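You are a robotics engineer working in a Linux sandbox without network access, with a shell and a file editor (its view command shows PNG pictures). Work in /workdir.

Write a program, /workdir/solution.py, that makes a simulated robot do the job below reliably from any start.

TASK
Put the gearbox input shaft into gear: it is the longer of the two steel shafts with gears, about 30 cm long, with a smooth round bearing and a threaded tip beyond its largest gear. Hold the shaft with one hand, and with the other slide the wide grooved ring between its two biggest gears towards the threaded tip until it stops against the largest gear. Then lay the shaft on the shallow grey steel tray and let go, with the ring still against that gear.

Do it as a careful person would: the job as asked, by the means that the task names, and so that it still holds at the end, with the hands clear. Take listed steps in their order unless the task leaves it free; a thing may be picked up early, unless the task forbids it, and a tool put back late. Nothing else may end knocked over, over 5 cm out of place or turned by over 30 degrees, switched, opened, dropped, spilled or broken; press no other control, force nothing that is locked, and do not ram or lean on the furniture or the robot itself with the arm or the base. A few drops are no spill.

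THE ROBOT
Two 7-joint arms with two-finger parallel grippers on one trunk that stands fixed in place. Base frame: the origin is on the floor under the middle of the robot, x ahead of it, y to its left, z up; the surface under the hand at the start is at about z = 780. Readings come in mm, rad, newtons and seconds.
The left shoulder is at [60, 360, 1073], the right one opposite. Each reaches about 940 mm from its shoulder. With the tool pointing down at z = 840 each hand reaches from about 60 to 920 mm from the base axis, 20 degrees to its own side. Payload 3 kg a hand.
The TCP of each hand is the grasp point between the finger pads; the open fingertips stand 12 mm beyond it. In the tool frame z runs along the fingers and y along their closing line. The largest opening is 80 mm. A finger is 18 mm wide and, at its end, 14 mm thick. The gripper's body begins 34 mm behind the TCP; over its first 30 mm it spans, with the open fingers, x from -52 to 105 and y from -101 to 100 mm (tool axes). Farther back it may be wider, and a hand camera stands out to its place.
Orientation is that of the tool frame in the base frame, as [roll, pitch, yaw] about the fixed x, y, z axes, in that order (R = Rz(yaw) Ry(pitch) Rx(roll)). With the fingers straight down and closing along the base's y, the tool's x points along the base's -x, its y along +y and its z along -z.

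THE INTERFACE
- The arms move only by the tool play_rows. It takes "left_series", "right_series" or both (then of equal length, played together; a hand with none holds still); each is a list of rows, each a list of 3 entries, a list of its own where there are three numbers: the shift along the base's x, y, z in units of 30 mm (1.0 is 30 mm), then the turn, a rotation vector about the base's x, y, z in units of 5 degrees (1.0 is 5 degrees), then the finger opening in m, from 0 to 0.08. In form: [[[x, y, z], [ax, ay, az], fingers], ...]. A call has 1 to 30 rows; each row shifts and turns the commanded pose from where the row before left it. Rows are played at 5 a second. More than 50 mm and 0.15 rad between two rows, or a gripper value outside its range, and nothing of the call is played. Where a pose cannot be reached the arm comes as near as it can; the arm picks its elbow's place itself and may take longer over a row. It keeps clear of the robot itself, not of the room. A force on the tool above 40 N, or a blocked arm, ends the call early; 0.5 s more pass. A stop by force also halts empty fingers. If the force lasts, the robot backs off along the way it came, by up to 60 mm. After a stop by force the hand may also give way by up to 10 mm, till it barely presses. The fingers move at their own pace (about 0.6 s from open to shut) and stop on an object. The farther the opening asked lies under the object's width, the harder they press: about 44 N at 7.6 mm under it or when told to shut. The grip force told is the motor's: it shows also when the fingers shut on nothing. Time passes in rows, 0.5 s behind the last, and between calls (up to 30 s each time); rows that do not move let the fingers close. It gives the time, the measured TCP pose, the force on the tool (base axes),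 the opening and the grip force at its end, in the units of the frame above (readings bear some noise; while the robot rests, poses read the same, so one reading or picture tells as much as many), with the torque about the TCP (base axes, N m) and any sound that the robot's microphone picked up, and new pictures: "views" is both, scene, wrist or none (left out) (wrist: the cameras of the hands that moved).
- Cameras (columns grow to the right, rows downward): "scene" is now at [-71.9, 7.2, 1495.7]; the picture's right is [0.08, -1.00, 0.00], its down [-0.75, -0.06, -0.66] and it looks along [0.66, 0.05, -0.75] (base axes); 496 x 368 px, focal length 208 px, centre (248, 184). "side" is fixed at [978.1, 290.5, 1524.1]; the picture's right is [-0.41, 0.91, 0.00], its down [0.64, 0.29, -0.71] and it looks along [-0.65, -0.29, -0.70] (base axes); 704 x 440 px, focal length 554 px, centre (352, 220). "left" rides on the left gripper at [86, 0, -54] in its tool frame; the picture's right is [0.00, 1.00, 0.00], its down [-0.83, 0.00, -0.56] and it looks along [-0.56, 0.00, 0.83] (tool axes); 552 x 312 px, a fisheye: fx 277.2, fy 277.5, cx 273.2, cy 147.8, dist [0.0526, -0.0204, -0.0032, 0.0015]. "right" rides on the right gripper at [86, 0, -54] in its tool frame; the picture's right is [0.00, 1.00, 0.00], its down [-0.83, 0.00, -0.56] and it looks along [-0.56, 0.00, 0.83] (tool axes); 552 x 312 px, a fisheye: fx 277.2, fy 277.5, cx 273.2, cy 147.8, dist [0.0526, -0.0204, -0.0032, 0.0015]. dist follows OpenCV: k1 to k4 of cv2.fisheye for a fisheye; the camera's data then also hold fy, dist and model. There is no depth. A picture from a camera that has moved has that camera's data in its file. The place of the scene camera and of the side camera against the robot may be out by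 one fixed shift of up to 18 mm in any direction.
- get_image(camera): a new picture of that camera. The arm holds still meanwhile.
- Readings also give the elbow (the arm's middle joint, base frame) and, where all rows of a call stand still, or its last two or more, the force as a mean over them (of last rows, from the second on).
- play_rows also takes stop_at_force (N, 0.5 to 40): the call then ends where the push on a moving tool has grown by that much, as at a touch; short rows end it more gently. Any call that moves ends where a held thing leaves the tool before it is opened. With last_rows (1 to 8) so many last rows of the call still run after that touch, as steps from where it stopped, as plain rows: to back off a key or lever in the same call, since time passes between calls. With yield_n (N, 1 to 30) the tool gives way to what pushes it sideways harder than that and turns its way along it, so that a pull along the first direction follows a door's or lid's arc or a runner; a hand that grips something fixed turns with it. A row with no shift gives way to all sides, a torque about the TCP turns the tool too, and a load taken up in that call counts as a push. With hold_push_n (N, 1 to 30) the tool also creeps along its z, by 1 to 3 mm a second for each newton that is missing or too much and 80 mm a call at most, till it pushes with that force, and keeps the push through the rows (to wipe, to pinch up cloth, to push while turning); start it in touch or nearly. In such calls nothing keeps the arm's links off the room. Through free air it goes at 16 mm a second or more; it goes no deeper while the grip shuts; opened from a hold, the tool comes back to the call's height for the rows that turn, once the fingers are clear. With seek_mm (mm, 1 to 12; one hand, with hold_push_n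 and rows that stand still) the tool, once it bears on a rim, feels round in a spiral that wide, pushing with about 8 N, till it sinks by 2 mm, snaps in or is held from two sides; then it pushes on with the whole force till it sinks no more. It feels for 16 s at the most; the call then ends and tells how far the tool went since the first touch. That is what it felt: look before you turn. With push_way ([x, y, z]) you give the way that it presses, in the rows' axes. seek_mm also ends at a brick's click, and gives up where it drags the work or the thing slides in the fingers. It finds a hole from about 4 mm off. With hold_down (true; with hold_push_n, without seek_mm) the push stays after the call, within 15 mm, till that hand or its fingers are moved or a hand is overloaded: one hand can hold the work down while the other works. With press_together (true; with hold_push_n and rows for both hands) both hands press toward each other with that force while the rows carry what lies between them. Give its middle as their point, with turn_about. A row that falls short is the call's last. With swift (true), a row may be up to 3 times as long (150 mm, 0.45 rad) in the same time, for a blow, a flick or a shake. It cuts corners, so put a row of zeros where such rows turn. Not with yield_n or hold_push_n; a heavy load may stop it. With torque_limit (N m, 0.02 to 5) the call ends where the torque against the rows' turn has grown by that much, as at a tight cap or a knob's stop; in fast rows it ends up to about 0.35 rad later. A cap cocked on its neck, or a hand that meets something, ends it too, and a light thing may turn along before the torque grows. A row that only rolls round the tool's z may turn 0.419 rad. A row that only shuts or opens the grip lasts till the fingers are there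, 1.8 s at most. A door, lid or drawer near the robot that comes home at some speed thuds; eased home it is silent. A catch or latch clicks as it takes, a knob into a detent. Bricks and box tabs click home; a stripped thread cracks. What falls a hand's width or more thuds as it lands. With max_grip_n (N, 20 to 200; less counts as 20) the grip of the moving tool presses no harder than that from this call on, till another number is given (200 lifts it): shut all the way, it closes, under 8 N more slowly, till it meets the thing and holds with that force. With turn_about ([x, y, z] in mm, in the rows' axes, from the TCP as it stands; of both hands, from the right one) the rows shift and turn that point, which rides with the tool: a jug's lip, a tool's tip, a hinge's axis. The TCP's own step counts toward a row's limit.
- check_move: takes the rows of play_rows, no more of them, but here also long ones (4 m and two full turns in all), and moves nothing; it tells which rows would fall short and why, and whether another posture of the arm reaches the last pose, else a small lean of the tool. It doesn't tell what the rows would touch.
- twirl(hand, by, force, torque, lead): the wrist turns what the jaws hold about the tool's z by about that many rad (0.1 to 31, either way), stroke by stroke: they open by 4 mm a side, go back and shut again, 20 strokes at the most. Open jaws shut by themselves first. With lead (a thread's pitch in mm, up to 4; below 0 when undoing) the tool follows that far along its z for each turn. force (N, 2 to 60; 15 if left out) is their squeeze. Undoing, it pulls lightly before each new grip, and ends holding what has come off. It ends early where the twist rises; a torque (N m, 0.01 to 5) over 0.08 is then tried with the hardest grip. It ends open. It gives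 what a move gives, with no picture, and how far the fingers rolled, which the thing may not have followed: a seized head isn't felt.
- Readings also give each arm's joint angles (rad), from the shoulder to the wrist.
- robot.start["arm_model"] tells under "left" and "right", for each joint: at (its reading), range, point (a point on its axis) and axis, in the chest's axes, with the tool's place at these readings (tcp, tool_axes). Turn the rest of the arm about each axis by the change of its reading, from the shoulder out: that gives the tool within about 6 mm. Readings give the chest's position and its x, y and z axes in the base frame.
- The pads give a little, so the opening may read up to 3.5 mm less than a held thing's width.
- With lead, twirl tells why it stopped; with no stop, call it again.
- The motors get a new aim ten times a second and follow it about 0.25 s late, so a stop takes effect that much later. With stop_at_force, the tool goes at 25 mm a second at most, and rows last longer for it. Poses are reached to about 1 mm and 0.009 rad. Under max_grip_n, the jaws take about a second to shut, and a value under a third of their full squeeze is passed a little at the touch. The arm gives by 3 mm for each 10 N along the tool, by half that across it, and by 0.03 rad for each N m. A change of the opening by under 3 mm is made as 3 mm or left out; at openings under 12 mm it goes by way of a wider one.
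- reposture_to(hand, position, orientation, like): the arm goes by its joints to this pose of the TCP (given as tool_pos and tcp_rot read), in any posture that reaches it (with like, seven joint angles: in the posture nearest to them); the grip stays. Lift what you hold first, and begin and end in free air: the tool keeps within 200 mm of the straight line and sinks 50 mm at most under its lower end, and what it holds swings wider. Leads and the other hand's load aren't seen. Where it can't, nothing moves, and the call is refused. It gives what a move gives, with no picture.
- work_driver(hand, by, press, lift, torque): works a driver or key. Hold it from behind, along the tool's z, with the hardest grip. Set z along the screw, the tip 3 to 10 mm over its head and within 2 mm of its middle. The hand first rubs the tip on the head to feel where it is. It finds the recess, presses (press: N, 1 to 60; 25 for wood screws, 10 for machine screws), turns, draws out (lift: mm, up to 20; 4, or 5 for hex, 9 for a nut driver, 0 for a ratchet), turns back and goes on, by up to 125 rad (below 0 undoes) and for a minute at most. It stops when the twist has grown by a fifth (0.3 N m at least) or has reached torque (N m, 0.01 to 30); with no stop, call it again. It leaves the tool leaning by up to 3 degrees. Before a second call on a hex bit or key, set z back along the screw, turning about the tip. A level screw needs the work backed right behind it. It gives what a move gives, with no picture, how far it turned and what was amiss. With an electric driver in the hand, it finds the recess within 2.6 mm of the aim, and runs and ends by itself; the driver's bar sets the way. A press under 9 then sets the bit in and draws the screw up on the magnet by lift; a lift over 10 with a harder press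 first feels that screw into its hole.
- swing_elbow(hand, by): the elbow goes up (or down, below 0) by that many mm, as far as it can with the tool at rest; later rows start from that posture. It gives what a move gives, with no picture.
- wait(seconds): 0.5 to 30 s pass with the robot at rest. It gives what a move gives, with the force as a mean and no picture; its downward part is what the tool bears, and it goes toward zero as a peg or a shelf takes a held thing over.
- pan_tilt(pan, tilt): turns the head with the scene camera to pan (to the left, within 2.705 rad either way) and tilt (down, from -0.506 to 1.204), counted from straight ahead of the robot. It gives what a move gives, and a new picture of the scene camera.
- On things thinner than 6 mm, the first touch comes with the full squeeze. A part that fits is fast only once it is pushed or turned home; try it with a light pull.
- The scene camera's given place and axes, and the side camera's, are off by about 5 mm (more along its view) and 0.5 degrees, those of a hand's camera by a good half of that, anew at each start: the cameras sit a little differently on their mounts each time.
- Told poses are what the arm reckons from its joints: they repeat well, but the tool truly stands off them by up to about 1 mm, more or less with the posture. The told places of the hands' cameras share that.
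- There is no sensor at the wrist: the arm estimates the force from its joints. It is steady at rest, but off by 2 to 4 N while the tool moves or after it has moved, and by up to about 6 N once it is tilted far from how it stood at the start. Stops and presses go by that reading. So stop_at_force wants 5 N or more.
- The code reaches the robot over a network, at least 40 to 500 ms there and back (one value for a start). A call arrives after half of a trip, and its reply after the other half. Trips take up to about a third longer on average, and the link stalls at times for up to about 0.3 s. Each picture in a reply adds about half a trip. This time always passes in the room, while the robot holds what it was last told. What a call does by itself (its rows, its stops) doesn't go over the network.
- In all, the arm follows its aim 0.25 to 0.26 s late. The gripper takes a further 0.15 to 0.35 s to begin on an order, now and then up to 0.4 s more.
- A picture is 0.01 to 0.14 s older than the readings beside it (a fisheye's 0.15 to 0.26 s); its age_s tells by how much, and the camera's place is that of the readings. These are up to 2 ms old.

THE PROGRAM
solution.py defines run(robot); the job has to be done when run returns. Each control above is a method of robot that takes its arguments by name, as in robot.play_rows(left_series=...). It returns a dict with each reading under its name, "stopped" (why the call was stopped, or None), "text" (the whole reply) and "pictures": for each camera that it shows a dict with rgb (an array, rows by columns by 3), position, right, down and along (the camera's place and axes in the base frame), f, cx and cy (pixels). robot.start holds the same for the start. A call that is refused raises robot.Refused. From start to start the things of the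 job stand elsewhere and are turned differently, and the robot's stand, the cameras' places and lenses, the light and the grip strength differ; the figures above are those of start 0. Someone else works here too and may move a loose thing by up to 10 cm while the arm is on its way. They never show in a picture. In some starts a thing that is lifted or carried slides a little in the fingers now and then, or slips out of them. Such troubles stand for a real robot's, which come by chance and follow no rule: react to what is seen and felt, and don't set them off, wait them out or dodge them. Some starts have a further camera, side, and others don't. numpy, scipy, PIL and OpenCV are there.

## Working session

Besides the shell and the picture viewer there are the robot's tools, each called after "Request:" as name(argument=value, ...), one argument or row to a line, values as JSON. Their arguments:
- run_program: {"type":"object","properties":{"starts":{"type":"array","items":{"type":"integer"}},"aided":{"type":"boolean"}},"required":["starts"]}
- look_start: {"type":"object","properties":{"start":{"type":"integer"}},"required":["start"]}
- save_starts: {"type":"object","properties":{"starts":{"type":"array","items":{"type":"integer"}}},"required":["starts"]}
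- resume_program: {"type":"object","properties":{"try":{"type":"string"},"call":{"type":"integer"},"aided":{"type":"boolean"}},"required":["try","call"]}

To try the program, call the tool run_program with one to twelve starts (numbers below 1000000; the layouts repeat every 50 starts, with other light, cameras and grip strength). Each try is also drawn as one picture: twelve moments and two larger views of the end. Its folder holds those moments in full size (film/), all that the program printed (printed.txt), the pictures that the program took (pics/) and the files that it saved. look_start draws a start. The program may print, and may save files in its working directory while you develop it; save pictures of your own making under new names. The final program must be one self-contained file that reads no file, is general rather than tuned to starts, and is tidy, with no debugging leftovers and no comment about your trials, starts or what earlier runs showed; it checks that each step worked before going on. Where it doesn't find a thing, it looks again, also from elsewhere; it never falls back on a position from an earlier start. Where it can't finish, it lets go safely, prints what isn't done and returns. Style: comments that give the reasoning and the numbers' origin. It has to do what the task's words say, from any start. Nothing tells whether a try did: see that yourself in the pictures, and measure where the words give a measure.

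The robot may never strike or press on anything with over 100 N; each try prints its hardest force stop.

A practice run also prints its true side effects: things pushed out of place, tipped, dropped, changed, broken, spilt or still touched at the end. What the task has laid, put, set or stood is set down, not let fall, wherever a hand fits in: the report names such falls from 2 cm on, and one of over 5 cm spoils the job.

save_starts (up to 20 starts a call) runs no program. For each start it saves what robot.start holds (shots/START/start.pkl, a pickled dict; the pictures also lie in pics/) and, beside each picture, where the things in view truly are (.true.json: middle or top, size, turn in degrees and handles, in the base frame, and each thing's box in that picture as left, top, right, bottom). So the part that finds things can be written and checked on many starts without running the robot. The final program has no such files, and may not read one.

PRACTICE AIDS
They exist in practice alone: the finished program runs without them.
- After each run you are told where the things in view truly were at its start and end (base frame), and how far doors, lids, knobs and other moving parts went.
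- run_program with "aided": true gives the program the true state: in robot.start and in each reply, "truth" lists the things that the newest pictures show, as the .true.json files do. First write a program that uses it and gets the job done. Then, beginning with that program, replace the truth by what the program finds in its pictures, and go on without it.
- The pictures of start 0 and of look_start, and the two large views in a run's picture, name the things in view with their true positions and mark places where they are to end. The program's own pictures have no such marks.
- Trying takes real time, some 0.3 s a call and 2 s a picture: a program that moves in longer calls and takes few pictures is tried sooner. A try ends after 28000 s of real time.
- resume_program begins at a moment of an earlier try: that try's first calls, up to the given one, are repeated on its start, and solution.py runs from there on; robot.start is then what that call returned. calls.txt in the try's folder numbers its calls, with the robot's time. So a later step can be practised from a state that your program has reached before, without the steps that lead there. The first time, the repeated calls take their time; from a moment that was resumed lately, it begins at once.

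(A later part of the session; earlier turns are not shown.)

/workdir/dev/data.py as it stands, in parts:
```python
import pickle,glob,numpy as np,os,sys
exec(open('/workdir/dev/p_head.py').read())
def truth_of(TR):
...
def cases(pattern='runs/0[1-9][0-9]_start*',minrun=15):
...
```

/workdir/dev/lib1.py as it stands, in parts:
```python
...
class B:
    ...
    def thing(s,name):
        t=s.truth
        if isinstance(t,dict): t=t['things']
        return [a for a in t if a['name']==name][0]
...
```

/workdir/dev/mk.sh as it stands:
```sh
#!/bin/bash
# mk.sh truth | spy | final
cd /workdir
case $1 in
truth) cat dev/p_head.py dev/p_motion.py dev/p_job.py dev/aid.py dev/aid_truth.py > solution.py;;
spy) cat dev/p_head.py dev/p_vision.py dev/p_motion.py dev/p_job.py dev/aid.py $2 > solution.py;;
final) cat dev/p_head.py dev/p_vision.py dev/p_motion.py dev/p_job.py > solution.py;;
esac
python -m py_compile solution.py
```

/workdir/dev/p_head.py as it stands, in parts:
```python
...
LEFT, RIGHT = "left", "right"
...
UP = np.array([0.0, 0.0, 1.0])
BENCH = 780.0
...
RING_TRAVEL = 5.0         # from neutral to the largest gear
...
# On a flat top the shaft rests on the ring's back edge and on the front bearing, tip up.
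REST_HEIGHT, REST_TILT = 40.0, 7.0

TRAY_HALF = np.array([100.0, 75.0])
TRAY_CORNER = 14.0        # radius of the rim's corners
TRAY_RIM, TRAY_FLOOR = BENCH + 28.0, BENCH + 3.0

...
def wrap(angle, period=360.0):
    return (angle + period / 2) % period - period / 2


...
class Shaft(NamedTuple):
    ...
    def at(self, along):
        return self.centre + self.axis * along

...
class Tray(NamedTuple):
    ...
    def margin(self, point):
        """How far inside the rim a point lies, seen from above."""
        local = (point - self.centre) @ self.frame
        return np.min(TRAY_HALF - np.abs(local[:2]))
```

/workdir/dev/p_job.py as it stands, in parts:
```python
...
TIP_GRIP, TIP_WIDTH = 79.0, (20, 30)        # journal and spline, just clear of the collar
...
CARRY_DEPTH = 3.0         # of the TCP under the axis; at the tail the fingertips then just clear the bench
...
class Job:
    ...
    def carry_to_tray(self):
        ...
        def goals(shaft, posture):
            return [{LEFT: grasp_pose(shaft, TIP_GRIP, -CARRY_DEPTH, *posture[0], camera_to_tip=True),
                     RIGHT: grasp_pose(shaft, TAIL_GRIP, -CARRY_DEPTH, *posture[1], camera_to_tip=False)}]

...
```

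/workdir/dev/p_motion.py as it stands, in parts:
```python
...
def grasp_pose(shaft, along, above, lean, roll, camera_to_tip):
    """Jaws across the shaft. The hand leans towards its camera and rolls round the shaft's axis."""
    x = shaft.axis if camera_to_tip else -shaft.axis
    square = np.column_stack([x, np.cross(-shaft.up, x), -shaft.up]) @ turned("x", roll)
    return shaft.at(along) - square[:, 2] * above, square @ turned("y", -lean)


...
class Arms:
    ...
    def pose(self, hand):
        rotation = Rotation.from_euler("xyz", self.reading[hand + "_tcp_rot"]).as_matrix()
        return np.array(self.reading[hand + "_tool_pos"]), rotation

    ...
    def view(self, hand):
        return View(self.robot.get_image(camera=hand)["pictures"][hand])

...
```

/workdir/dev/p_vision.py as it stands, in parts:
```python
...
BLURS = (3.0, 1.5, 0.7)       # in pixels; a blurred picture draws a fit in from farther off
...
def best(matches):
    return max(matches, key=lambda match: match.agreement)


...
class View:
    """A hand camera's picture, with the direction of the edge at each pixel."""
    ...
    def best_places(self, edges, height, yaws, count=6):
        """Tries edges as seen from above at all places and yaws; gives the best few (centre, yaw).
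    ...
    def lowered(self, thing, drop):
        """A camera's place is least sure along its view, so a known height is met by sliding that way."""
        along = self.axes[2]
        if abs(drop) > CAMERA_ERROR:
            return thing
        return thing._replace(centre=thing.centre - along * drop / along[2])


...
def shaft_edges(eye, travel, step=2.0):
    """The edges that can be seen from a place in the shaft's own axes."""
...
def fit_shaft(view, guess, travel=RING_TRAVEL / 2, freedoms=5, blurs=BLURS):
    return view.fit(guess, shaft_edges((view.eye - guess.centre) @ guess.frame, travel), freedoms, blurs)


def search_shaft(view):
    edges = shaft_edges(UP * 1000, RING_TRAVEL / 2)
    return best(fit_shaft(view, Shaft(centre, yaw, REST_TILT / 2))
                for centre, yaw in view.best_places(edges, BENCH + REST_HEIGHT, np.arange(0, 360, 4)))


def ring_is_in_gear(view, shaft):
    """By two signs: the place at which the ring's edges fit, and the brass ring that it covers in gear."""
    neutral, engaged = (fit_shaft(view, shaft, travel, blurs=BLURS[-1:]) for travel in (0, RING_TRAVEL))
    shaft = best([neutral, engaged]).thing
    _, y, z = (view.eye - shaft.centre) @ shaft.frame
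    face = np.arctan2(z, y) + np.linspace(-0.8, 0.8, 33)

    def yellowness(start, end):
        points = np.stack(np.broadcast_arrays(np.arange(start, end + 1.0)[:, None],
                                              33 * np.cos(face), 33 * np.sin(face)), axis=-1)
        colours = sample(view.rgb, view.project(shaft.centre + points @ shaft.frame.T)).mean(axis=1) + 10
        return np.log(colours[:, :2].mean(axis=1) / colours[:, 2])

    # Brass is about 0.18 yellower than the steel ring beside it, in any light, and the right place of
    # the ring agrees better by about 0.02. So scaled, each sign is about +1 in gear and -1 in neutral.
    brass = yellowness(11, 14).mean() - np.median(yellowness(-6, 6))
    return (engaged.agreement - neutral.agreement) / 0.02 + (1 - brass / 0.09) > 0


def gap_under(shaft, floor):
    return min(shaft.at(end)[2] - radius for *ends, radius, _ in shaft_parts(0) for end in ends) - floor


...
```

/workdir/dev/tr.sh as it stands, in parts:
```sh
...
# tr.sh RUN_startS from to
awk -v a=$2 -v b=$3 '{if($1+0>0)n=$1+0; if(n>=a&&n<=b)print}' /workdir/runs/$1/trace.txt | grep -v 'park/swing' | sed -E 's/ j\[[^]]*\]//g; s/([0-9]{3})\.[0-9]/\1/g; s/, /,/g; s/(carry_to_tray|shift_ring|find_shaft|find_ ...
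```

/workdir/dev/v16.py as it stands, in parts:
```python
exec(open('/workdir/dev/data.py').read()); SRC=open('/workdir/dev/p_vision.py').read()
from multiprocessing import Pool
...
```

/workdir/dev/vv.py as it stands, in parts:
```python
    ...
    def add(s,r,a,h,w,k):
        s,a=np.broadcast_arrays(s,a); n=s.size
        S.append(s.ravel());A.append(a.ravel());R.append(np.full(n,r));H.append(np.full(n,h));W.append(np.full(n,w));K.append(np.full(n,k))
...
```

```bash
cd /workdir/dev; python - <<'EOF'
v=open('p_vision.py').read()
a=v.index('def search_shaft'); b=v.index('def ring_is_in_gear')
v=v[:a]+'''def search_shaft(view):
    edges = shaft_edges(UP * 1000, RING_TRAVEL / 2)
    match = best(fit_shaft(view, Shaft(centre, yaw, REST_TILT / 2))
                 for centre, yaw in view.best_places(edges, BENCH + REST_HEIGHT, np.arange(0, 360, 4)))
    # Tilt shows only faintly from above, so the other ways that it can lie are tried along the line of sight.
    sight = match.thing.centre - view.eye
    others = [Shaft(view.eye + sight * (BENCH + height - view.eye[2]) / sight[2], match.thing.yaw, tilt)
              for height, tilt in RESTS]
    match = best([match] + [fit_shaft(view, other) for other in others])
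    return fit_shaft(view, match.thing, blurs=BLURS[1:])


'''+v[b:]
open('p_vision.py','w').write(v)
h=open('p_head.py').read()
h=h.replace('''REST_HEIGHT, REST_TILT = 40.0, 7.0
''','''REST_HEIGHT, REST_TILT = 40.0, 7.0
# Heights and tilts on a flat top, with the tail's end or its bearing on the tray's rim, and with the
# ball bearing, the fourth gear or the ring on the rim.
RESTS = [(REST_HEIGHT, REST_TILT), (43, 0), (44, -7), (51, 11), (62, 15), (67, 17)]
''')
open('p_head.py','w').write(h)
EOF
cat > v17.py <<'EOF'
exec(open('/workdir/dev/data.py').read()); exec(open('/workdir/dev/p_vision.py').read())
from multiprocessing import Pool
np.set_printoptions(precision=1,suppress=True,linewidth=250)
C=[c for c in cases() if c['run']!='016_start31' and 'look_at' in c['tag'] and 'find_shaft' in c['tag'] and np.linalg.norm(c['pics'][0]['position']-c['shaft'].centre)<290]
def one(c):
    v=View(c['pics'][0]); s,a=search_shaft(v); g=ring_is_in_gear(v,s); t=c['shaft']
    on=c['tray'].margin(t.centre)>0; raw=s
    if abs(s.tilt-7)<2: s=s._replace(tilt=7.)
    s=v.lowered(s,gap_under(s,TRAY_FLOOR if on else BENCH))
    return np.r_[t.tilt,a*100,g==(c['travel']>4),(s.centre-t.centre)@t.frame,wrap(s.yaw-t.yaw),raw.tilt-t.tilt,(s.at(79)-t.at(79))[2],(s.at(-174)-t.at(-174))[2]]
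with Pool(2) as P: R=np.array(P.map(one,C))
odd=(abs(R[:,0]-7)>1)&(abs(R[:,0]-0.5)>1)
for c,r in zip(np.array(C)[odd],R[odd]): print(c['run'],c['cams'][0][0],r)
Q=R[~odd]; print(len(Q),'agree',Q[:,1].min(),'gear ok',Q[:,2].mean(),'\nmean',Q[:,3:].mean(0),'sd',Q[:,3:].std(0),'max',np.abs(Q[:,3:]).max(0))
EOF
export OMP_NUM_THREADS=1 OPENBLAS_NUM_THREADS=1; time python v17.py
```

```text
016_start12 l [-4.  37.3  1.   0.3  0.4  0.   0.3  0.   0.  -0.1]
016_start12 l [-4.  37.2  1.   0.4  0.1 -0.1  0.3  0.2  0.2 -0.8]
016_start24 l [-4.  38.   1.   0.8  2.6  0.9  0.   0.3  1.3 -0.2]
016_start24 l [-4.  39.9  1.   0.8  2.2  0.9  0.   0.2  1.1  0.3]
016_start38 l [-4.  35.3  1.  -0.6  2.5  0.9  0.1  0.1  1.   0.8]
016_start38 l [-4.  37.3  1.  -0.6  2.3  0.9  0.2  0.1  1.1  0.7]
020_start52 l [-3.4 36.1  1.   0.4 -2.7 -1.  -0.2 -0.5 -1.7  0.5]
020_start52 l [-3.4 37.3  1.   0.9 -1.8 -1.1 -0.2 -0.3 -1.5 -0.2]
022_start62 l [-3.4 35.1  1.   0.5  0.4 -1.1 -0.2 -0.2 -1.5 -0.4]
022_start66 l [10.4 39.4  1.  -5.   0.1 -1.5 -0.7 -0.5 -3.1 -0.7]
024_start71 l [-1.7 39.3  1.   0.1  1.2 -3.7  0.  -0.7 -4.7 -1.6]
024_start72 l [15.  37.2  1.  -0.3  0.9 -2.4 -0.3 -0.6 -3.2 -0.8]
024_start72 l [15.  38.   1.   0.1  0.2 -1.4  0.2 -0.3 -1.7 -0.6]
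024_start72 l [15.  38.2  1.   0.1  0.  -0.2  0.4  0.1 -0.  -0.4]
024_start72 l [15.2 37.5  1.  -0.   0.  -2.4  0.2 -0.7 -3.2 -0.3]
024_start72 l [15.1 37.2  1.  -0.2  0.5 -1.6 -0.2 -0.7 -2.5  0.4]
024_start72 l [15.1 38.1  1.   1.3  1.3  1.1  0.1  0.2  1.6  0.7]
024_start72 l [15.1 37.7  1.   0.1  0.4 -1.3  0.  -0.6 -2.   0.4]
024_start73 l [-3.4 38.9  1.   0.8  1.  -1.  -0.4 -0.4 -1.6  0.1]
159 agree 31.68985305957259 gear ok 1.0 
mean [-0.6  0.3  0.5 -0.1 -0.2  0.4  0.7] sd [2.  2.1 0.7 0.2 0.3 1.  0.6] max [5.2 7.1 1.7 0.8 1.1 1.9 3.1]
real	2m50.800s
user	5m9.770s
sys	0m7.621s
```

```bash
cd /workdir/dev; python - <<'EOF'
j=open('p_job.py').read()
a='''            return [{LEFT: grasp_pose(shaft, TIP_GRIP, -CARRY_DEPTH, *posture[0], camera_to_tip=True),
'''
b='''            # A shaft that lies steeply tips its gears towards the left hand's body as it comes level.
            lean, roll = np.add(posture[0], [max(shaft.tilt - REST_TILT, 0), 0])
            return [{LEFT: grasp_pose(shaft, TIP_GRIP, -CARRY_DEPTH, lean, roll, camera_to_tip=True),
'''
assert a in j; open('p_job.py','w').write(j.replace(a,b))
EOF
(cat inject.py; echo "KINDS=['L','R','LR']; FRAC=(0.72,0.95); SEED=1") > inj_cfg.py; ./mk.sh spy dev/inj_cfg.py; mkdir -p keep; cp p_*.py keep/
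```

```text
(no output)
```

Request:
run_program(
  starts=[76,77,78,79,80,81,82,83],
  aided=true,
)

```text
start 76: the program ran to its end; ended at 267 s after 139 calls; force stops 1, the hardest at 40 N; side effects: none; picture: runs/025_start76/film.png
truly, at the start (base frame, mm): input shaft middle [540.0, -153.0, 815.0], turned -90.0 degrees; synchro sleeve middle [496.0, -152.0, 820.0], slid to 0.0 (shut -5.0, open 5.0); steel parts tray middle [576.0, 236.0, 794.0], turned -116.0 degrees; third gear middle [516.0, -153.0, 818.0], turned to 0.2 degrees (shut 0.0, open 360.0); fourth gear middle [474.0, -152.0, 823.0], turned to 0.5 degrees (shut 0.0, open 360.0); ball bearing middle [454.0, -152.0, 826.0], turned -90.0 degrees; spacer collar middle [442.0, -151.0, 827.0], turned -90.0 degrees; dark oily rag middle [945.0, -275.0, 791.0], its own corners [[927.0, -257.0, 780.0], [907.0, -315.0, 799.0], [910.0, -320.0, 789.0], [1020.0, -250.0, 782.0]], 45% lying open; soft-faced mallet middle [857.0, -49.0, 795.0], turned -131.0 degrees
truly, at the end (base frame, mm): input shaft middle [559.0, 204.0, 822.0], turned 154.0 degrees; synchro sleeve middle [581.0, 248.0, 823.0], slid to 5.0 (shut -5.0, open 5.0); steel parts tray middle [576.0, 236.0, 794.0], turned -116.0 degrees; spacer collar middle [603.0, 293.0, 823.0], turned 154.0 degrees; ball bearing middle [598.0, 282.0, 823.0], turned 154.0 degrees; fourth gear middle [589.0, 264.0, 823.0], turned to 2.2 degrees (shut 0.0, open 360.0); third gear middle [570.0, 226.0, 822.0], turned to -0.1 degrees (shut 0.0, open 360.0); wire brush middle [735.0, 540.0, 800.0], turned -86.0 degrees
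truly, parts that move: synchro sleeve slides from -5 (shut) to 5 (open) mm: 0 at the start, 0 to 5 on the way, 5 at the end; third gear turns from 0 (shut) to 360 (open) degrees: 0.2 at the start, -1.4 to 0.2 on the way, -0.1 at the end; fourth gear turns from 0 (shut) to 360 (open) degrees: 0.5 at the start, -0 to 3.2 on the way, 2.2 at the end
fault {'kind': 'L', 'f': 0.79, 'a': 3.36, 'r': 0.64}
Starting over: injected slip.
Done: the shaft lies on the tray with the ring against the largest gear.

start 77: the program ran to its end; ended at 279 s after 136 calls; force stops 0; side effects: none; picture: runs/025_start77/film.png
truly, at the start (base frame, mm): input shaft middle [490.0, -153.0, 815.0], turned -90.0 degrees; synchro sleeve middle [446.0, -153.0, 820.0], slid to 0.0 (shut -5.0, open 5.0); steel parts tray middle [648.0, 210.0, 794.0], turned 39.0 degrees; third gear middle [466.0, -153.0, 818.0], turned to 0.2 degrees (shut 0.0, open 360.0); fourth gear middle [424.0, -152.0, 823.0], turned to 0.5 degrees (shut 0.0, open 360.0); ball bearing middle [404.0, -152.0, 826.0], turned -90.0 degrees; spacer collar middle [392.0, -151.0, 827.0], turned -90.0 degrees; flange bolt middle [853.0, 134.0, 786.0], turned 5.0 degrees
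truly, at the end (base frame, mm): input shaft middle [617.0, 191.0, 822.0], turned 129.0 degrees; synchro sleeve middle [656.0, 221.0, 823.0], slid to 5.0 (shut -5.0, open 5.0); steel parts tray middle [648.0, 210.0, 794.0], turned 39.0 degrees; wire brush middle [685.0, 540.0, 800.0], turned -86.0 degrees; third gear middle [636.0, 206.0, 822.0], turned to -1.9 degrees (shut 0.0, open 360.0); fourth gear middle [669.0, 232.0, 823.0], turned to 2.2 degrees (shut 0.0, open 360.0); ball bearing middle [685.0, 245.0, 823.0], turned 129.0 degrees; spacer collar middle [694.0, 252.0, 823.0], turned 129.0 degrees
truly, parts that move: synchro sleeve slides from -5 (shut) to 5 (open) mm: 0 at the start, 0 to 5 on the way, 5 at the end; third gear turns from 0 (shut) to 360 (open) degrees: 0.2 at the start, -1.9 to 0.2 on the way, -1.9 at the end; fourth gear turns from 0 (shut) to 360 (open) degrees: 0.5 at the start, 0.3 to 3.2 on the way, 2.2 at the end
fault {'kind': 'L', 'f': 0.75, 'a': 5.78, 'r': 0.52}
Starting over: injected slip.
Done: the shaft lies on the tray with the ring against the largest gear.

start 78: the program ran to its end; ended at 241 s after 124 calls; force stops 0; side effects: none; picture: runs/025_start78/film.png
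truly, at the start (base frame, mm): input shaft middle [540.0, -203.0, 815.0], turned -90.0 degrees; synchro sleeve middle [496.0, -202.0, 820.0], slid to 0.0 (shut -5.0, open 5.0); steel parts tray middle [582.0, 225.0, 794.0], turned -96.0 degrees; spacer collar middle [442.0, -201.0, 827.0], turned -90.0 degrees; ball bearing middle [454.0, -202.0, 826.0], turned -90.0 degrees; fourth gear middle [474.0, -202.0, 823.0], turned to 0.5 degrees (shut 0.0, open 360.0); third gear middle [516.0, -203.0, 818.0], turned to 0.2 degrees (shut 0.0, open 360.0)
truly, at the end (base frame, mm): input shaft middle [580.0, 191.0, 822.0], turned 175.0 degrees; synchro sleeve middle [584.0, 240.0, 823.0], slid to 5.0 (shut -5.0, open 5.0); steel parts tray middle [580.0, 222.0, 794.0], turned -96.0 degrees; spacer collar middle [589.0, 289.0, 823.0], turned 175.0 degrees; ball bearing middle [588.0, 277.0, 823.0], turned 175.0 degrees; fourth gear middle [586.0, 257.0, 823.0], turned to 1.9 degrees (shut 0.0, open 360.0); third gear middle [582.0, 215.0, 822.0], turned to -9.5 degrees (shut 0.0, open 360.0); wire brush middle [735.0, 490.0, 800.0], turned -86.0 degrees
truly, parts that move: synchro sleeve slides from -5 (shut) to 5 (open) mm: 0 at the start, 0 to 5 on the way, 5 at the end; fourth gear turns from 0 (shut) to 360 (open) degrees: 0.5 at the start, 0.1 to 3.2 on the way, 1.9 at the end; third gear turns from 0 (shut) to 360 (open) degrees: 0.2 at the start, -9.5 to 0.3 on the way, -9.5 at the end
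fault {'kind': 'LR', 'f': 0.89, 'a': 5.74, 'r': 0.48}
Starting over: injected slip.
Done: the shaft lies on the tray with the ring against the largest gear.

start 79: the program ran to its end; ended at 287 s after 151 calls; force stops 0; side effects: none; picture: runs/025_start79/film.png
truly, at the start (base frame, mm): input shaft middle [590.0, -203.0, 815.0], turned -90.0 degrees; synchro sleeve middle [546.0, -202.0, 820.0], slid to 0.0 (shut -5.0, open 5.0); steel parts tray middle [651.0, 233.0, 794.0], turned -103.0 degrees; ball bearing middle [504.0, -202.0, 826.0], turned -90.0 degrees; spacer collar middle [492.0, -201.0, 827.0], turned -90.0 degrees; fourth gear middle [524.0, -202.0, 823.0], turned to 0.5 degrees (shut 0.0, open 360.0); third gear middle [566.0, -203.0, 818.0], turned to 0.2 degrees (shut 0.0, open 360.0); flange bolt middle [953.0, 84.0, 786.0], turned 5.0 degrees; wire brush middle [785.0, 490.0, 800.0], turned -86.0 degrees; flange bolt middle [991.0, 117.0, 786.0], turned -30.0 degrees; long shift fork middle [971.0, 326.0, 807.0], turned -4.0 degrees; flange bolt middle [987.0, 60.0, 786.0], turned 70.0 degrees
truly, at the end (base frame, mm): input shaft middle [644.0, 203.0, 822.0], turned 167.0 degrees; synchro sleeve middle [655.0, 251.0, 823.0], slid to 5.0 (shut -5.0, open 5.0); steel parts tray middle [651.0, 232.0, 794.0], turned -103.0 degrees; spacer collar middle [666.0, 299.0, 823.0], turned 167.0 degrees; ball bearing middle [663.0, 288.0, 823.0], turned 167.0 degrees; fourth gear middle [659.0, 268.0, 823.0], turned to 2.4 degrees (shut 0.0, open 360.0); third gear middle [649.0, 227.0, 822.0], turned to 9.2 degrees (shut 0.0, open 360.0); wire brush middle [785.0, 490.0, 800.0], turned -86.0 degrees
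truly, parts that move: synchro sleeve slides from -5 (shut) to 5 (open) mm: 0 at the start, 0 to 5 on the way, 5 at the end; fourth gear turns from 0 (shut) to 360 (open) degrees: 0.5 at the start, 0.5 to 3.2 on the way, 2.4 at the end; third gear turns from 0 (shut) to 360 (open) degrees: 0.2 at the start, -1.2 to 9.2 on the way, 9.2 at the end
fault {'kind': 'L', 'f': 0.89, 'a': 3.53, 'r': 0.98}
Starting over: injected slip.
Done: the shaft lies on the tray with the ring against the largest gear.

start 80: the program ran to its end; ended at 239 s after 123 calls; force stops 0; side effects: none; picture: runs/025_start80/film.png
truly, at the start (base frame, mm): input shaft middle [540.0, -103.0, 815.0], turned -90.0 degrees; synchro sleeve middle [496.0, -103.0, 820.0], slid to 0.0 (shut -5.0, open 5.0); steel parts tray middle [613.0, 354.0, 794.0], turned 84.0 degrees; third gear middle [516.0, -103.0, 818.0], turned to 0.2 degrees (shut 0.0, open 360.0); fourth gear middle [474.0, -102.0, 823.0], turned to 0.5 degrees (shut 0.0, open 360.0); ball bearing middle [454.0, -102.0, 826.0], turned -90.0 degrees; spacer collar middle [442.0, -101.0, 827.0], turned -90.0 degrees; soft-faced mallet middle [857.0, 1.0, 795.0], turned -131.0 degrees; dark oily rag middle [945.0, -225.0, 791.0], its own corners [[927.0, -207.0, 780.0], [907.0, -266.0, 799.0], [910.0, -270.0, 789.0], [1020.0, -200.0, 782.0]], 45% lying open; flange bolt middle [903.0, 184.0, 786.0], turned 5.0 degrees; wire brush middle [735.0, 590.0, 800.0], turned -86.0 degrees
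truly, at the end (base frame, mm): input shaft middle [613.0, 323.0, 822.0], turned 174.0 degrees; synchro sleeve middle [617.0, 372.0, 823.0], slid to 5.0 (shut -5.0, open 5.0); steel parts tray middle [613.0, 354.0, 794.0], turned 84.0 degrees; spacer collar middle [622.0, 421.0, 823.0], turned 174.0 degrees; ball bearing middle [621.0, 409.0, 823.0], turned 174.0 degrees; fourth gear middle [619.0, 389.0, 823.0], turned to 2.5 degrees (shut 0.0, open 360.0); third gear middle [615.0, 347.0, 822.0], turned to -2.2 degrees (shut 0.0, open 360.0); wire brush middle [735.0, 590.0, 800.0], turned -86.0 degrees
truly, parts that move: synchro sleeve slides from -5 (shut) to 5 (open) mm: 0 at the start, 0 to 5 on the way, 5 at the end; third gear turns from 0 (shut) to 360 (open) degrees: 0.2 at the start, -2.3 to 0.3 on the way, -2.2 at the end; fourth gear turns from 0 (shut) to 360 (open) degrees: 0.5 at the start, 0.3 to 3.2 on the way, 2.5 at the end
fault {'kind': 'L', 'f': 0.94, 'a': 2.93, 'r': 0.58}
Starting over: injected slip.
Done: the shaft lies on the tray with the ring against the largest gear.

start 81: the program ran to its end; ended at 287 s after 142 calls; force stops 0; side effects: none; picture: runs/025_start81/film.png
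truly, at the start (base frame, mm): input shaft middle [540.0, -153.0, 815.0], turned -90.0 degrees; synchro sleeve middle [496.0, -153.0, 820.0], slid to 0.0 (shut -5.0, open 5.0); steel parts tray middle [696.0, 300.0, 794.0], turned 2.0 degrees; spacer collar middle [442.0, -151.0, 827.0], turned -90.0 degrees; ball bearing middle [454.0, -152.0, 826.0], turned -90.0 degrees; fourth gear middle [474.0, -152.0, 823.0], turned to 0.5 degrees (shut 0.0, open 360.0); third gear middle [516.0, -153.0, 818.0], turned to 0.2 degrees (shut 0.0, open 360.0)
truly, at the end (base frame, mm): input shaft middle [659.0, 281.0, 822.0], turned 103.0 degrees; synchro sleeve middle [707.0, 293.0, 823.0], slid to 5.0 (shut -5.0, open 5.0); steel parts tray middle [700.0, 289.0, 794.0], turned -1.0 degrees; third gear middle [683.0, 287.0, 822.0], turned to 6.4 degrees (shut 0.0, open 360.0); fourth gear middle [723.0, 298.0, 823.0], turned to 2.6 degrees (shut 0.0, open 360.0); wire brush middle [735.0, 540.0, 800.0], turned -86.0 degrees; ball bearing middle [743.0, 303.0, 823.0], turned 103.0 degrees; spacer collar middle [755.0, 306.0, 823.0], turned 103.0 degrees
truly, parts that move: synchro sleeve slides from -5 (shut) to 5 (open) mm: 0 at the start, 0 to 5 on the way, 5 at the end; fourth gear turns from 0 (shut) to 360 (open) degrees: 0.5 at the start, 0.4 to 2.6 on the way, 2.6 at the end; third gear turns from 0 (shut) to 360 (open) degrees: 0.2 at the start, -1.6 to 6.4 on the way, 6.4 at the end
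fault {'kind': 'LR', 'f': 0.93, 'a': 0.85, 'r': 0.16}
Starting over: injected slip.
Starting over: the carry was stopped.
Done: the shaft lies on the tray with the ring against the largest gear.

start 82: the program ran to its end; ended at 373 s after 197 calls; force stops 3, the hardest at 40 N; side effects: none; picture: runs/025_start82/film.png
truly, at the start (base frame, mm): input shaft middle [490.0, -153.0, 815.0], turned -90.0 degrees; synchro sleeve middle [446.0, -153.0, 820.0], slid to 0.0 (shut -5.0, open 5.0); steel parts tray middle [531.0, 153.0, 794.0], turned -87.0 degrees; flange bolt middle [853.0, 134.0, 786.0], turned 5.0 degrees; flange bolt middle [891.0, 167.0, 786.0], turned -30.0 degrees; flange bolt middle [887.0, 109.0, 786.0], turned 70.0 degrees; third gear middle [466.0, -153.0, 818.0], turned to 0.2 degrees (shut 0.0, open 360.0); fourth gear middle [424.0, -152.0, 823.0], turned to 0.5 degrees (shut 0.0, open 360.0); flange bolt middle [919.0, 144.0, 786.0], turned 20.0 degrees; ball bearing middle [404.0, -152.0, 826.0], turned -90.0 degrees; spacer collar middle [392.0, -151.0, 827.0], turned -90.0 degrees; long shift fork middle [871.0, 376.0, 807.0], turned -4.0 degrees; soft-faced mallet middle [807.0, -49.0, 795.0], turned -131.0 degrees; extension bar middle [819.0, -572.0, 787.0], turned -146.0 degrees; wire brush middle [685.0, 540.0, 800.0], turned -86.0 degrees; pale grey rag middle [787.0, -672.0, 783.0], its own corners [[845.0, -620.0, 780.0], [726.0, -632.0, 784.0], [733.0, -721.0, 780.0], [848.0, -708.0, 781.0]], 95% lying open
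truly, at the end (base frame, mm): input shaft middle [541.0, 117.0, 822.0], turned -177.0 degrees; synchro sleeve middle [539.0, 166.0, 823.0], slid to 5.0 (shut -5.0, open 5.0); steel parts tray middle [531.0, 153.0, 794.0], turned -87.0 degrees; spacer collar middle [537.0, 216.0, 823.0], turned -177.0 degrees; ball bearing middle [537.0, 204.0, 823.0], turned -177.0 degrees; fourth gear middle [538.0, 183.0, 823.0], turned to 2.4 degrees (shut 0.0, open 360.0); wire brush middle [685.0, 540.0, 800.0], turned -86.0 degrees; third gear middle [540.0, 141.0, 822.0], turned to 1.0 degrees (shut 0.0, open 360.0)
truly, parts that move: synchro sleeve slides from -5 (shut) to 5 (open) mm: 0 at the start, 0 to 5 on the way, 5 at the end; third gear turns from 0 (shut) to 360 (open) degrees: 0.2 at the start, -0.4 to 1 on the way, 1 at the end; fourth gear turns from 0 (shut) to 360 (open) degrees: 0.5 at the start, 0.5 to 3.2 on the way, 2.4 at the end
fault {'kind': 'R', 'f': 0.84, 'a': 3.74, 'r': 0.1}
Starting over: injected slip.
Starting over: the right hand closed to 45 mm, not on its place.
Starting over: the right hand closed to 37 mm, not on its place.
Starting over: the right hand closed to 29 mm, not on its place.
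Done: the shaft lies on the tray with the ring against the largest gear.

start 83: the program ran to its end; ended at 253 s after 125 calls; force stops 1, the hardest at 40 N; side effects: none; picture: runs/025_start83/film.png
truly, at the start (base frame, mm): input shaft middle [590.0, -153.0, 815.0], turned -90.0 degrees; synchro sleeve middle [546.0, -153.0, 820.0], slid to 0.0 (shut -5.0, open 5.0); steel parts tray middle [630.0, 233.0, 794.0], turned 108.0 degrees; spacer collar middle [492.0, -151.0, 827.0], turned -90.0 degrees; ball bearing middle [504.0, -152.0, 826.0], turned -90.0 degrees; fourth gear middle [524.0, -152.0, 823.0], turned to 0.5 degrees (shut 0.0, open 360.0); third gear middle [566.0, -153.0, 818.0], turned to 0.2 degrees (shut 0.0, open 360.0); flange bolt middle [953.0, 134.0, 786.0], turned 5.0 degrees; wire brush middle [785.0, 540.0, 800.0], turned -86.0 degrees
truly, at the end (base frame, mm): input shaft middle [636.0, 193.0, 822.0], turned -175.0 degrees; synchro sleeve middle [632.0, 242.0, 823.0], slid to 5.0 (shut -5.0, open 5.0); steel parts tray middle [628.0, 226.0, 794.0], turned 108.0 degrees; spacer collar middle [628.0, 292.0, 823.0], turned -175.0 degrees; ball bearing middle [629.0, 280.0, 823.0], turned -175.0 degrees; fourth gear middle [631.0, 259.0, 823.0], turned to 2.5 degrees (shut 0.0, open 360.0); third gear middle [634.0, 218.0, 822.0], turned to 9.7 degrees (shut 0.0, open 360.0)
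truly, parts that move: synchro sleeve slides from -5 (shut) to 5 (open) mm: 0 at the start, 0 to 5 on the way, 5 at the end; fourth gear turns from 0 (shut) to 360 (open) degrees: 0.5 at the start, 0.3 to 2.9 on the way, 2.5 at the end; third gear turns from 0 (shut) to 360 (open) degrees: 0.2 at the start, -1.2 to 9.7 on the way, 9.7 at the end
fault {'kind': 'LR', 'f': 0.88, 'a': 3.14, 'r': 0.45}
Starting over: injected slip.
Done: the shaft lies on the tray with the ring against the largest gear.
```

```bash
cd /workdir; cat > dev/ev.sh <<'EOF'
#!/bin/bash
# ev.sh RUN_startS from to : the events of a try
awk -v a=$2 -v b=$3 '{if($1+0>0)n=$1+0; if(n>=a&&n<=b)print}' /workdir/runs/$1/trace.txt | grep -E 'approach|confirm|tray_is|stopped|reach:|grip/|carry/| T \[' | sed -E 's/ j\[[^]]*\]//g; s/([0-9]{3})\.[0-9]/\1/g; s/, /,/g; s/(carry_to_tray|shift_ring|find_shaft|find_tray)\///; s/\/follow//; s/; the commanded pose.*//; s/stopped in row/STOP/; s/ \(the readings are.*//; s/ from  ERR.*//' | awk '/ T \[/{k=$0; sub(/^[0-9]+ [^ ]+ /,"",k); if(k==p)next; p=k} {print}' | cut -c1-${4:-200}
EOF
chmod +x dev/ev.sh; dev/ev.sh 025_start82 74 185; echo; dev/ev.sh 025_start81 74 142 330
```

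```text
74 plan_carry/can_follow every row is in reach
75 carry/carry t147 l[428,-60.0,869] F[-2.0,2.6,-10.0] w26.2/38.9 r[613,-231,846] F[0.3,-0.4,-7.4] w17.8/39.0
76 carry/carry t153 l[532,108,869] F[-0.3,4.0,-8.7] w26.2/39.3 r[537,-143,846] F[0.2,-1.6,-7.9] w17.8/38.8
77 carry/set_fingers t156 r[537,-142,846] F[-0.5,0.6,-1.2] w70.2/0.1
88 find/look_at/view T [530,37.0,845] [-0.03,0.96,0.28] 5.0 [531,153] -87.0
   # confirm_shaft [529,30.7,839] 91.7 14.7  ERR [-2.7,1.1,-3.9] -0.0 -1.6
103 approach t202 l[527,108,856] F[0.0,1.9,1.7] w59.9/0.0
104 approach t205 r[534,-137,794] F[-0.1,-0.1,4.4] w51.8/0.1
105 approach t207 r[534,-137,794] F[-1.1,-4.2,10.6] w51.6/0.0
106 grip/set_fingers t208 l[526,107,856] F[1.3,2.8,2.8] w26.5/38.2 r[534,-136,794] F[0.3,0.3,0.3] w45.1/0.3 STOP 1 (right hand): the force on the tool passed its limit at 40 N
114 find/look_at/view T [529,37.0,844] [-0.03,0.96,0.28] 5.0 [531,153] -87.0
   # confirm_shaft [528,30.8,840] 92.2 15.0  ERR [-1.9,0.9,-1.8] 0.4 -1.2
127 approach t246 l[525,108,858] F[0.4,2.7,1.5] w59.9/0.1
128 approach t249 r[535,-136,794] F[-1.4,0.4,4.4] w51.6/0.0
129 approach t250 r[535,-136,794] F[-0.9,-0.1,9.7] w51.6/0.1
130 grip/set_fingers t251 l[524,107,858] F[1.2,2.8,1.6] w26.7/39.0 r[535,-137,794] F[1.6,1.5,2.2] w36.7/0.1 STOP 1 (right hand): the force on the tool passed its limit at 40 N
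   # confirm_shaft [528,30.5,840] 92.1 15.0  ERR [-2.3,1.1,-1.8] 0.3 -1.2
151 approach t289 l[525,107,857] F[-1.4,2.7,2.0] w59.7/0.1
152 approach t292 r[534,-137,794] F[-1.1,-0.3,6.0] w51.6/0.0
153 approach t293 r[534,-137,794] F[-1.4,-3.1,10.7] w51.6/0.4
154 grip/set_fingers t294 l[524,107,858] F[-0.1,2.1,1.7] w26.7/39.5 r[535,-137,794] F[-0.1,0.7,-0.5] w28.6/4.7 STOP 1 (right hand): the force on the tool passed its limit at 40 N
162 find/look_at/view T [529,36.0,844] [-0.03,0.96,0.28] 5.0 [531,153] -87.0
   # confirm_shaft [528,30.2,840] 92.1 15.1  ERR [-1.5,1.0,-1.8] 0.3 -1.2
175 approach t331 l[524,107,858] F[-0.5,3.2,0.4] w59.7/0.0
176 approach t335 r[534,-136,793] F[-0.8,0.4,2.3] w51.8/0.1
177 grip/set_fingers t337 l[524,106,858] F[0.3,2.1,1.1] w26.5/39.1 r[535,-136,793] F[1.7,0.0,0.9] w18.1/38.9
178 plan_carry/can_follow every row is in reach
179 carry/carry t343 l[531,238,866] F[-1.5,10.8,-6.9] w26.7/39.2 r[543,-12.3,844] F[0.0,-8.5,-11.3] w18.1/39.5
180 view T [537,166,864] [-0.04,0.99,0.11] 5.0 [531,153] -87.0
   # tray_is_under True
181 carry/carry t346 l[532,238,823] F[-2.4,20.0,-7.4] w27.3/39.2 r[544,-12.3,824] F[2.1,-17.7,-9.3] w18.1/39.4

74 carry/carry t153 l[480,-47.0,869] F[-4.0,-0.7,-12.8] w26.2/29.8 r[664,-219,846] F[0.4,-1.6,-8.6] w17.9/29.6
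75 carry/carry t160 l[659,135,868] F[-2.8,-0.4,-9.6] w26.2/30.6 r[544,-88.4,845] F[-0.4,-2.3,-9.1] w17.9/30.4
76 carry/carry t164 l[759,267,868] F[0.9,-0.1,-12.0] w26.2/30.2 r[519,190,845] F[-2.1,-1.2,-7.8] w18.2/29.8
77 carry/set_fingers t167 l[759,266,869] F[-0.1,-1.5,-0.5] w70.3/0.1 r[518,190,846] F[1.3,-0.8,-1.8] w69.5/0.1
85 find/look_at/view T [672,295,823] [0.83,0.56,-0.08] 5.0 [701,289] -1.0
   # confirm_shaft [668,293,825] 33.7 -5.2  ERR [1.2,0.8,1.7] -0.3 -0.6
99 approach t211 l[734,339,821] F[-0.4,-0.1,0.5] w60.0/0.7 STOP 14 (left hand): the force on the tool changed by as much as was asked
100 approach t214 r[524,197,838] F[0.6,-0.6,-0.7] w51.7/0.1
101 grip/set_fingers t217 l[735,338,823] F[-2.2,-0.1,4.1] w26.2/30.0 r[524,196,838] F[-0.1,-1.1,2.1] w17.9/30.3
102 plan_carry/can_follow left hand would fall short: row 23,25,26 (row 23: the arm would meet the other arm; short by 3.0 mm and 0.035 rad; no clear posture reaches the last pose from here; it does with the tool turned by [
103 plan_carry/can_follow left hand would fall short: row 24,25,26 (row 24: the arm is stretched; short by 6.0 mm and 0.035 rad; no clear posture reaches the last pose from here; it does with the tool turned by [0.332,-0.36 right hand would fall short: row 24 (row 24: the arm would meet the other arm; short by 8.0 mm and 0.052 r
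104 plan_carry/can_follow left hand would fall short: row 21 (row 21: the arm is stretched; short by 6.0 mm and 0.035 rad; no clear posture reaches the last pose from here; it does with the tool turned by [0.105,-0.506,0.0] 
105 plan_carry/can_follow every row is in reach
106 carry/carry t223 l[780,313,869] F[1.6,-1.2,-12.1] w26.2/29.7 r[533,248,842] F[-1.9,-0.2,-8.7] w18.2/29.3 STOP 25 (left hand): the arm was blocked (arm near the other arm)
134 shift t268 l[778,313,938] F[-0.6,-0.7,0.4] w80.2/0.0 r[532,247,951] F[-2.0,-1.2,-1.2] w80.2/0.1 left hand out of reach,approached as far as the arm can: row 4 (row 4: the arm would meet the other arm; short by 11.0 mm and 0.0 rad)
135 find/look_at/make_way_for/park/shift t270 l[775,383,956] F[-0.3,-0.5,-0.9] w80.2/0.0 r[532,158,972] F[0.1,-0.3,-2.5] w80.2/0.0 left hand out of reach,approached as far as the arm can: row 3 (row 3: the arm is stretched; short by 21.0 mm and 0.0 rad)
139 find/look_at/view T [707,293,823] [0.97,0.25,0.01] 5.0 [700,289] -1.0
```

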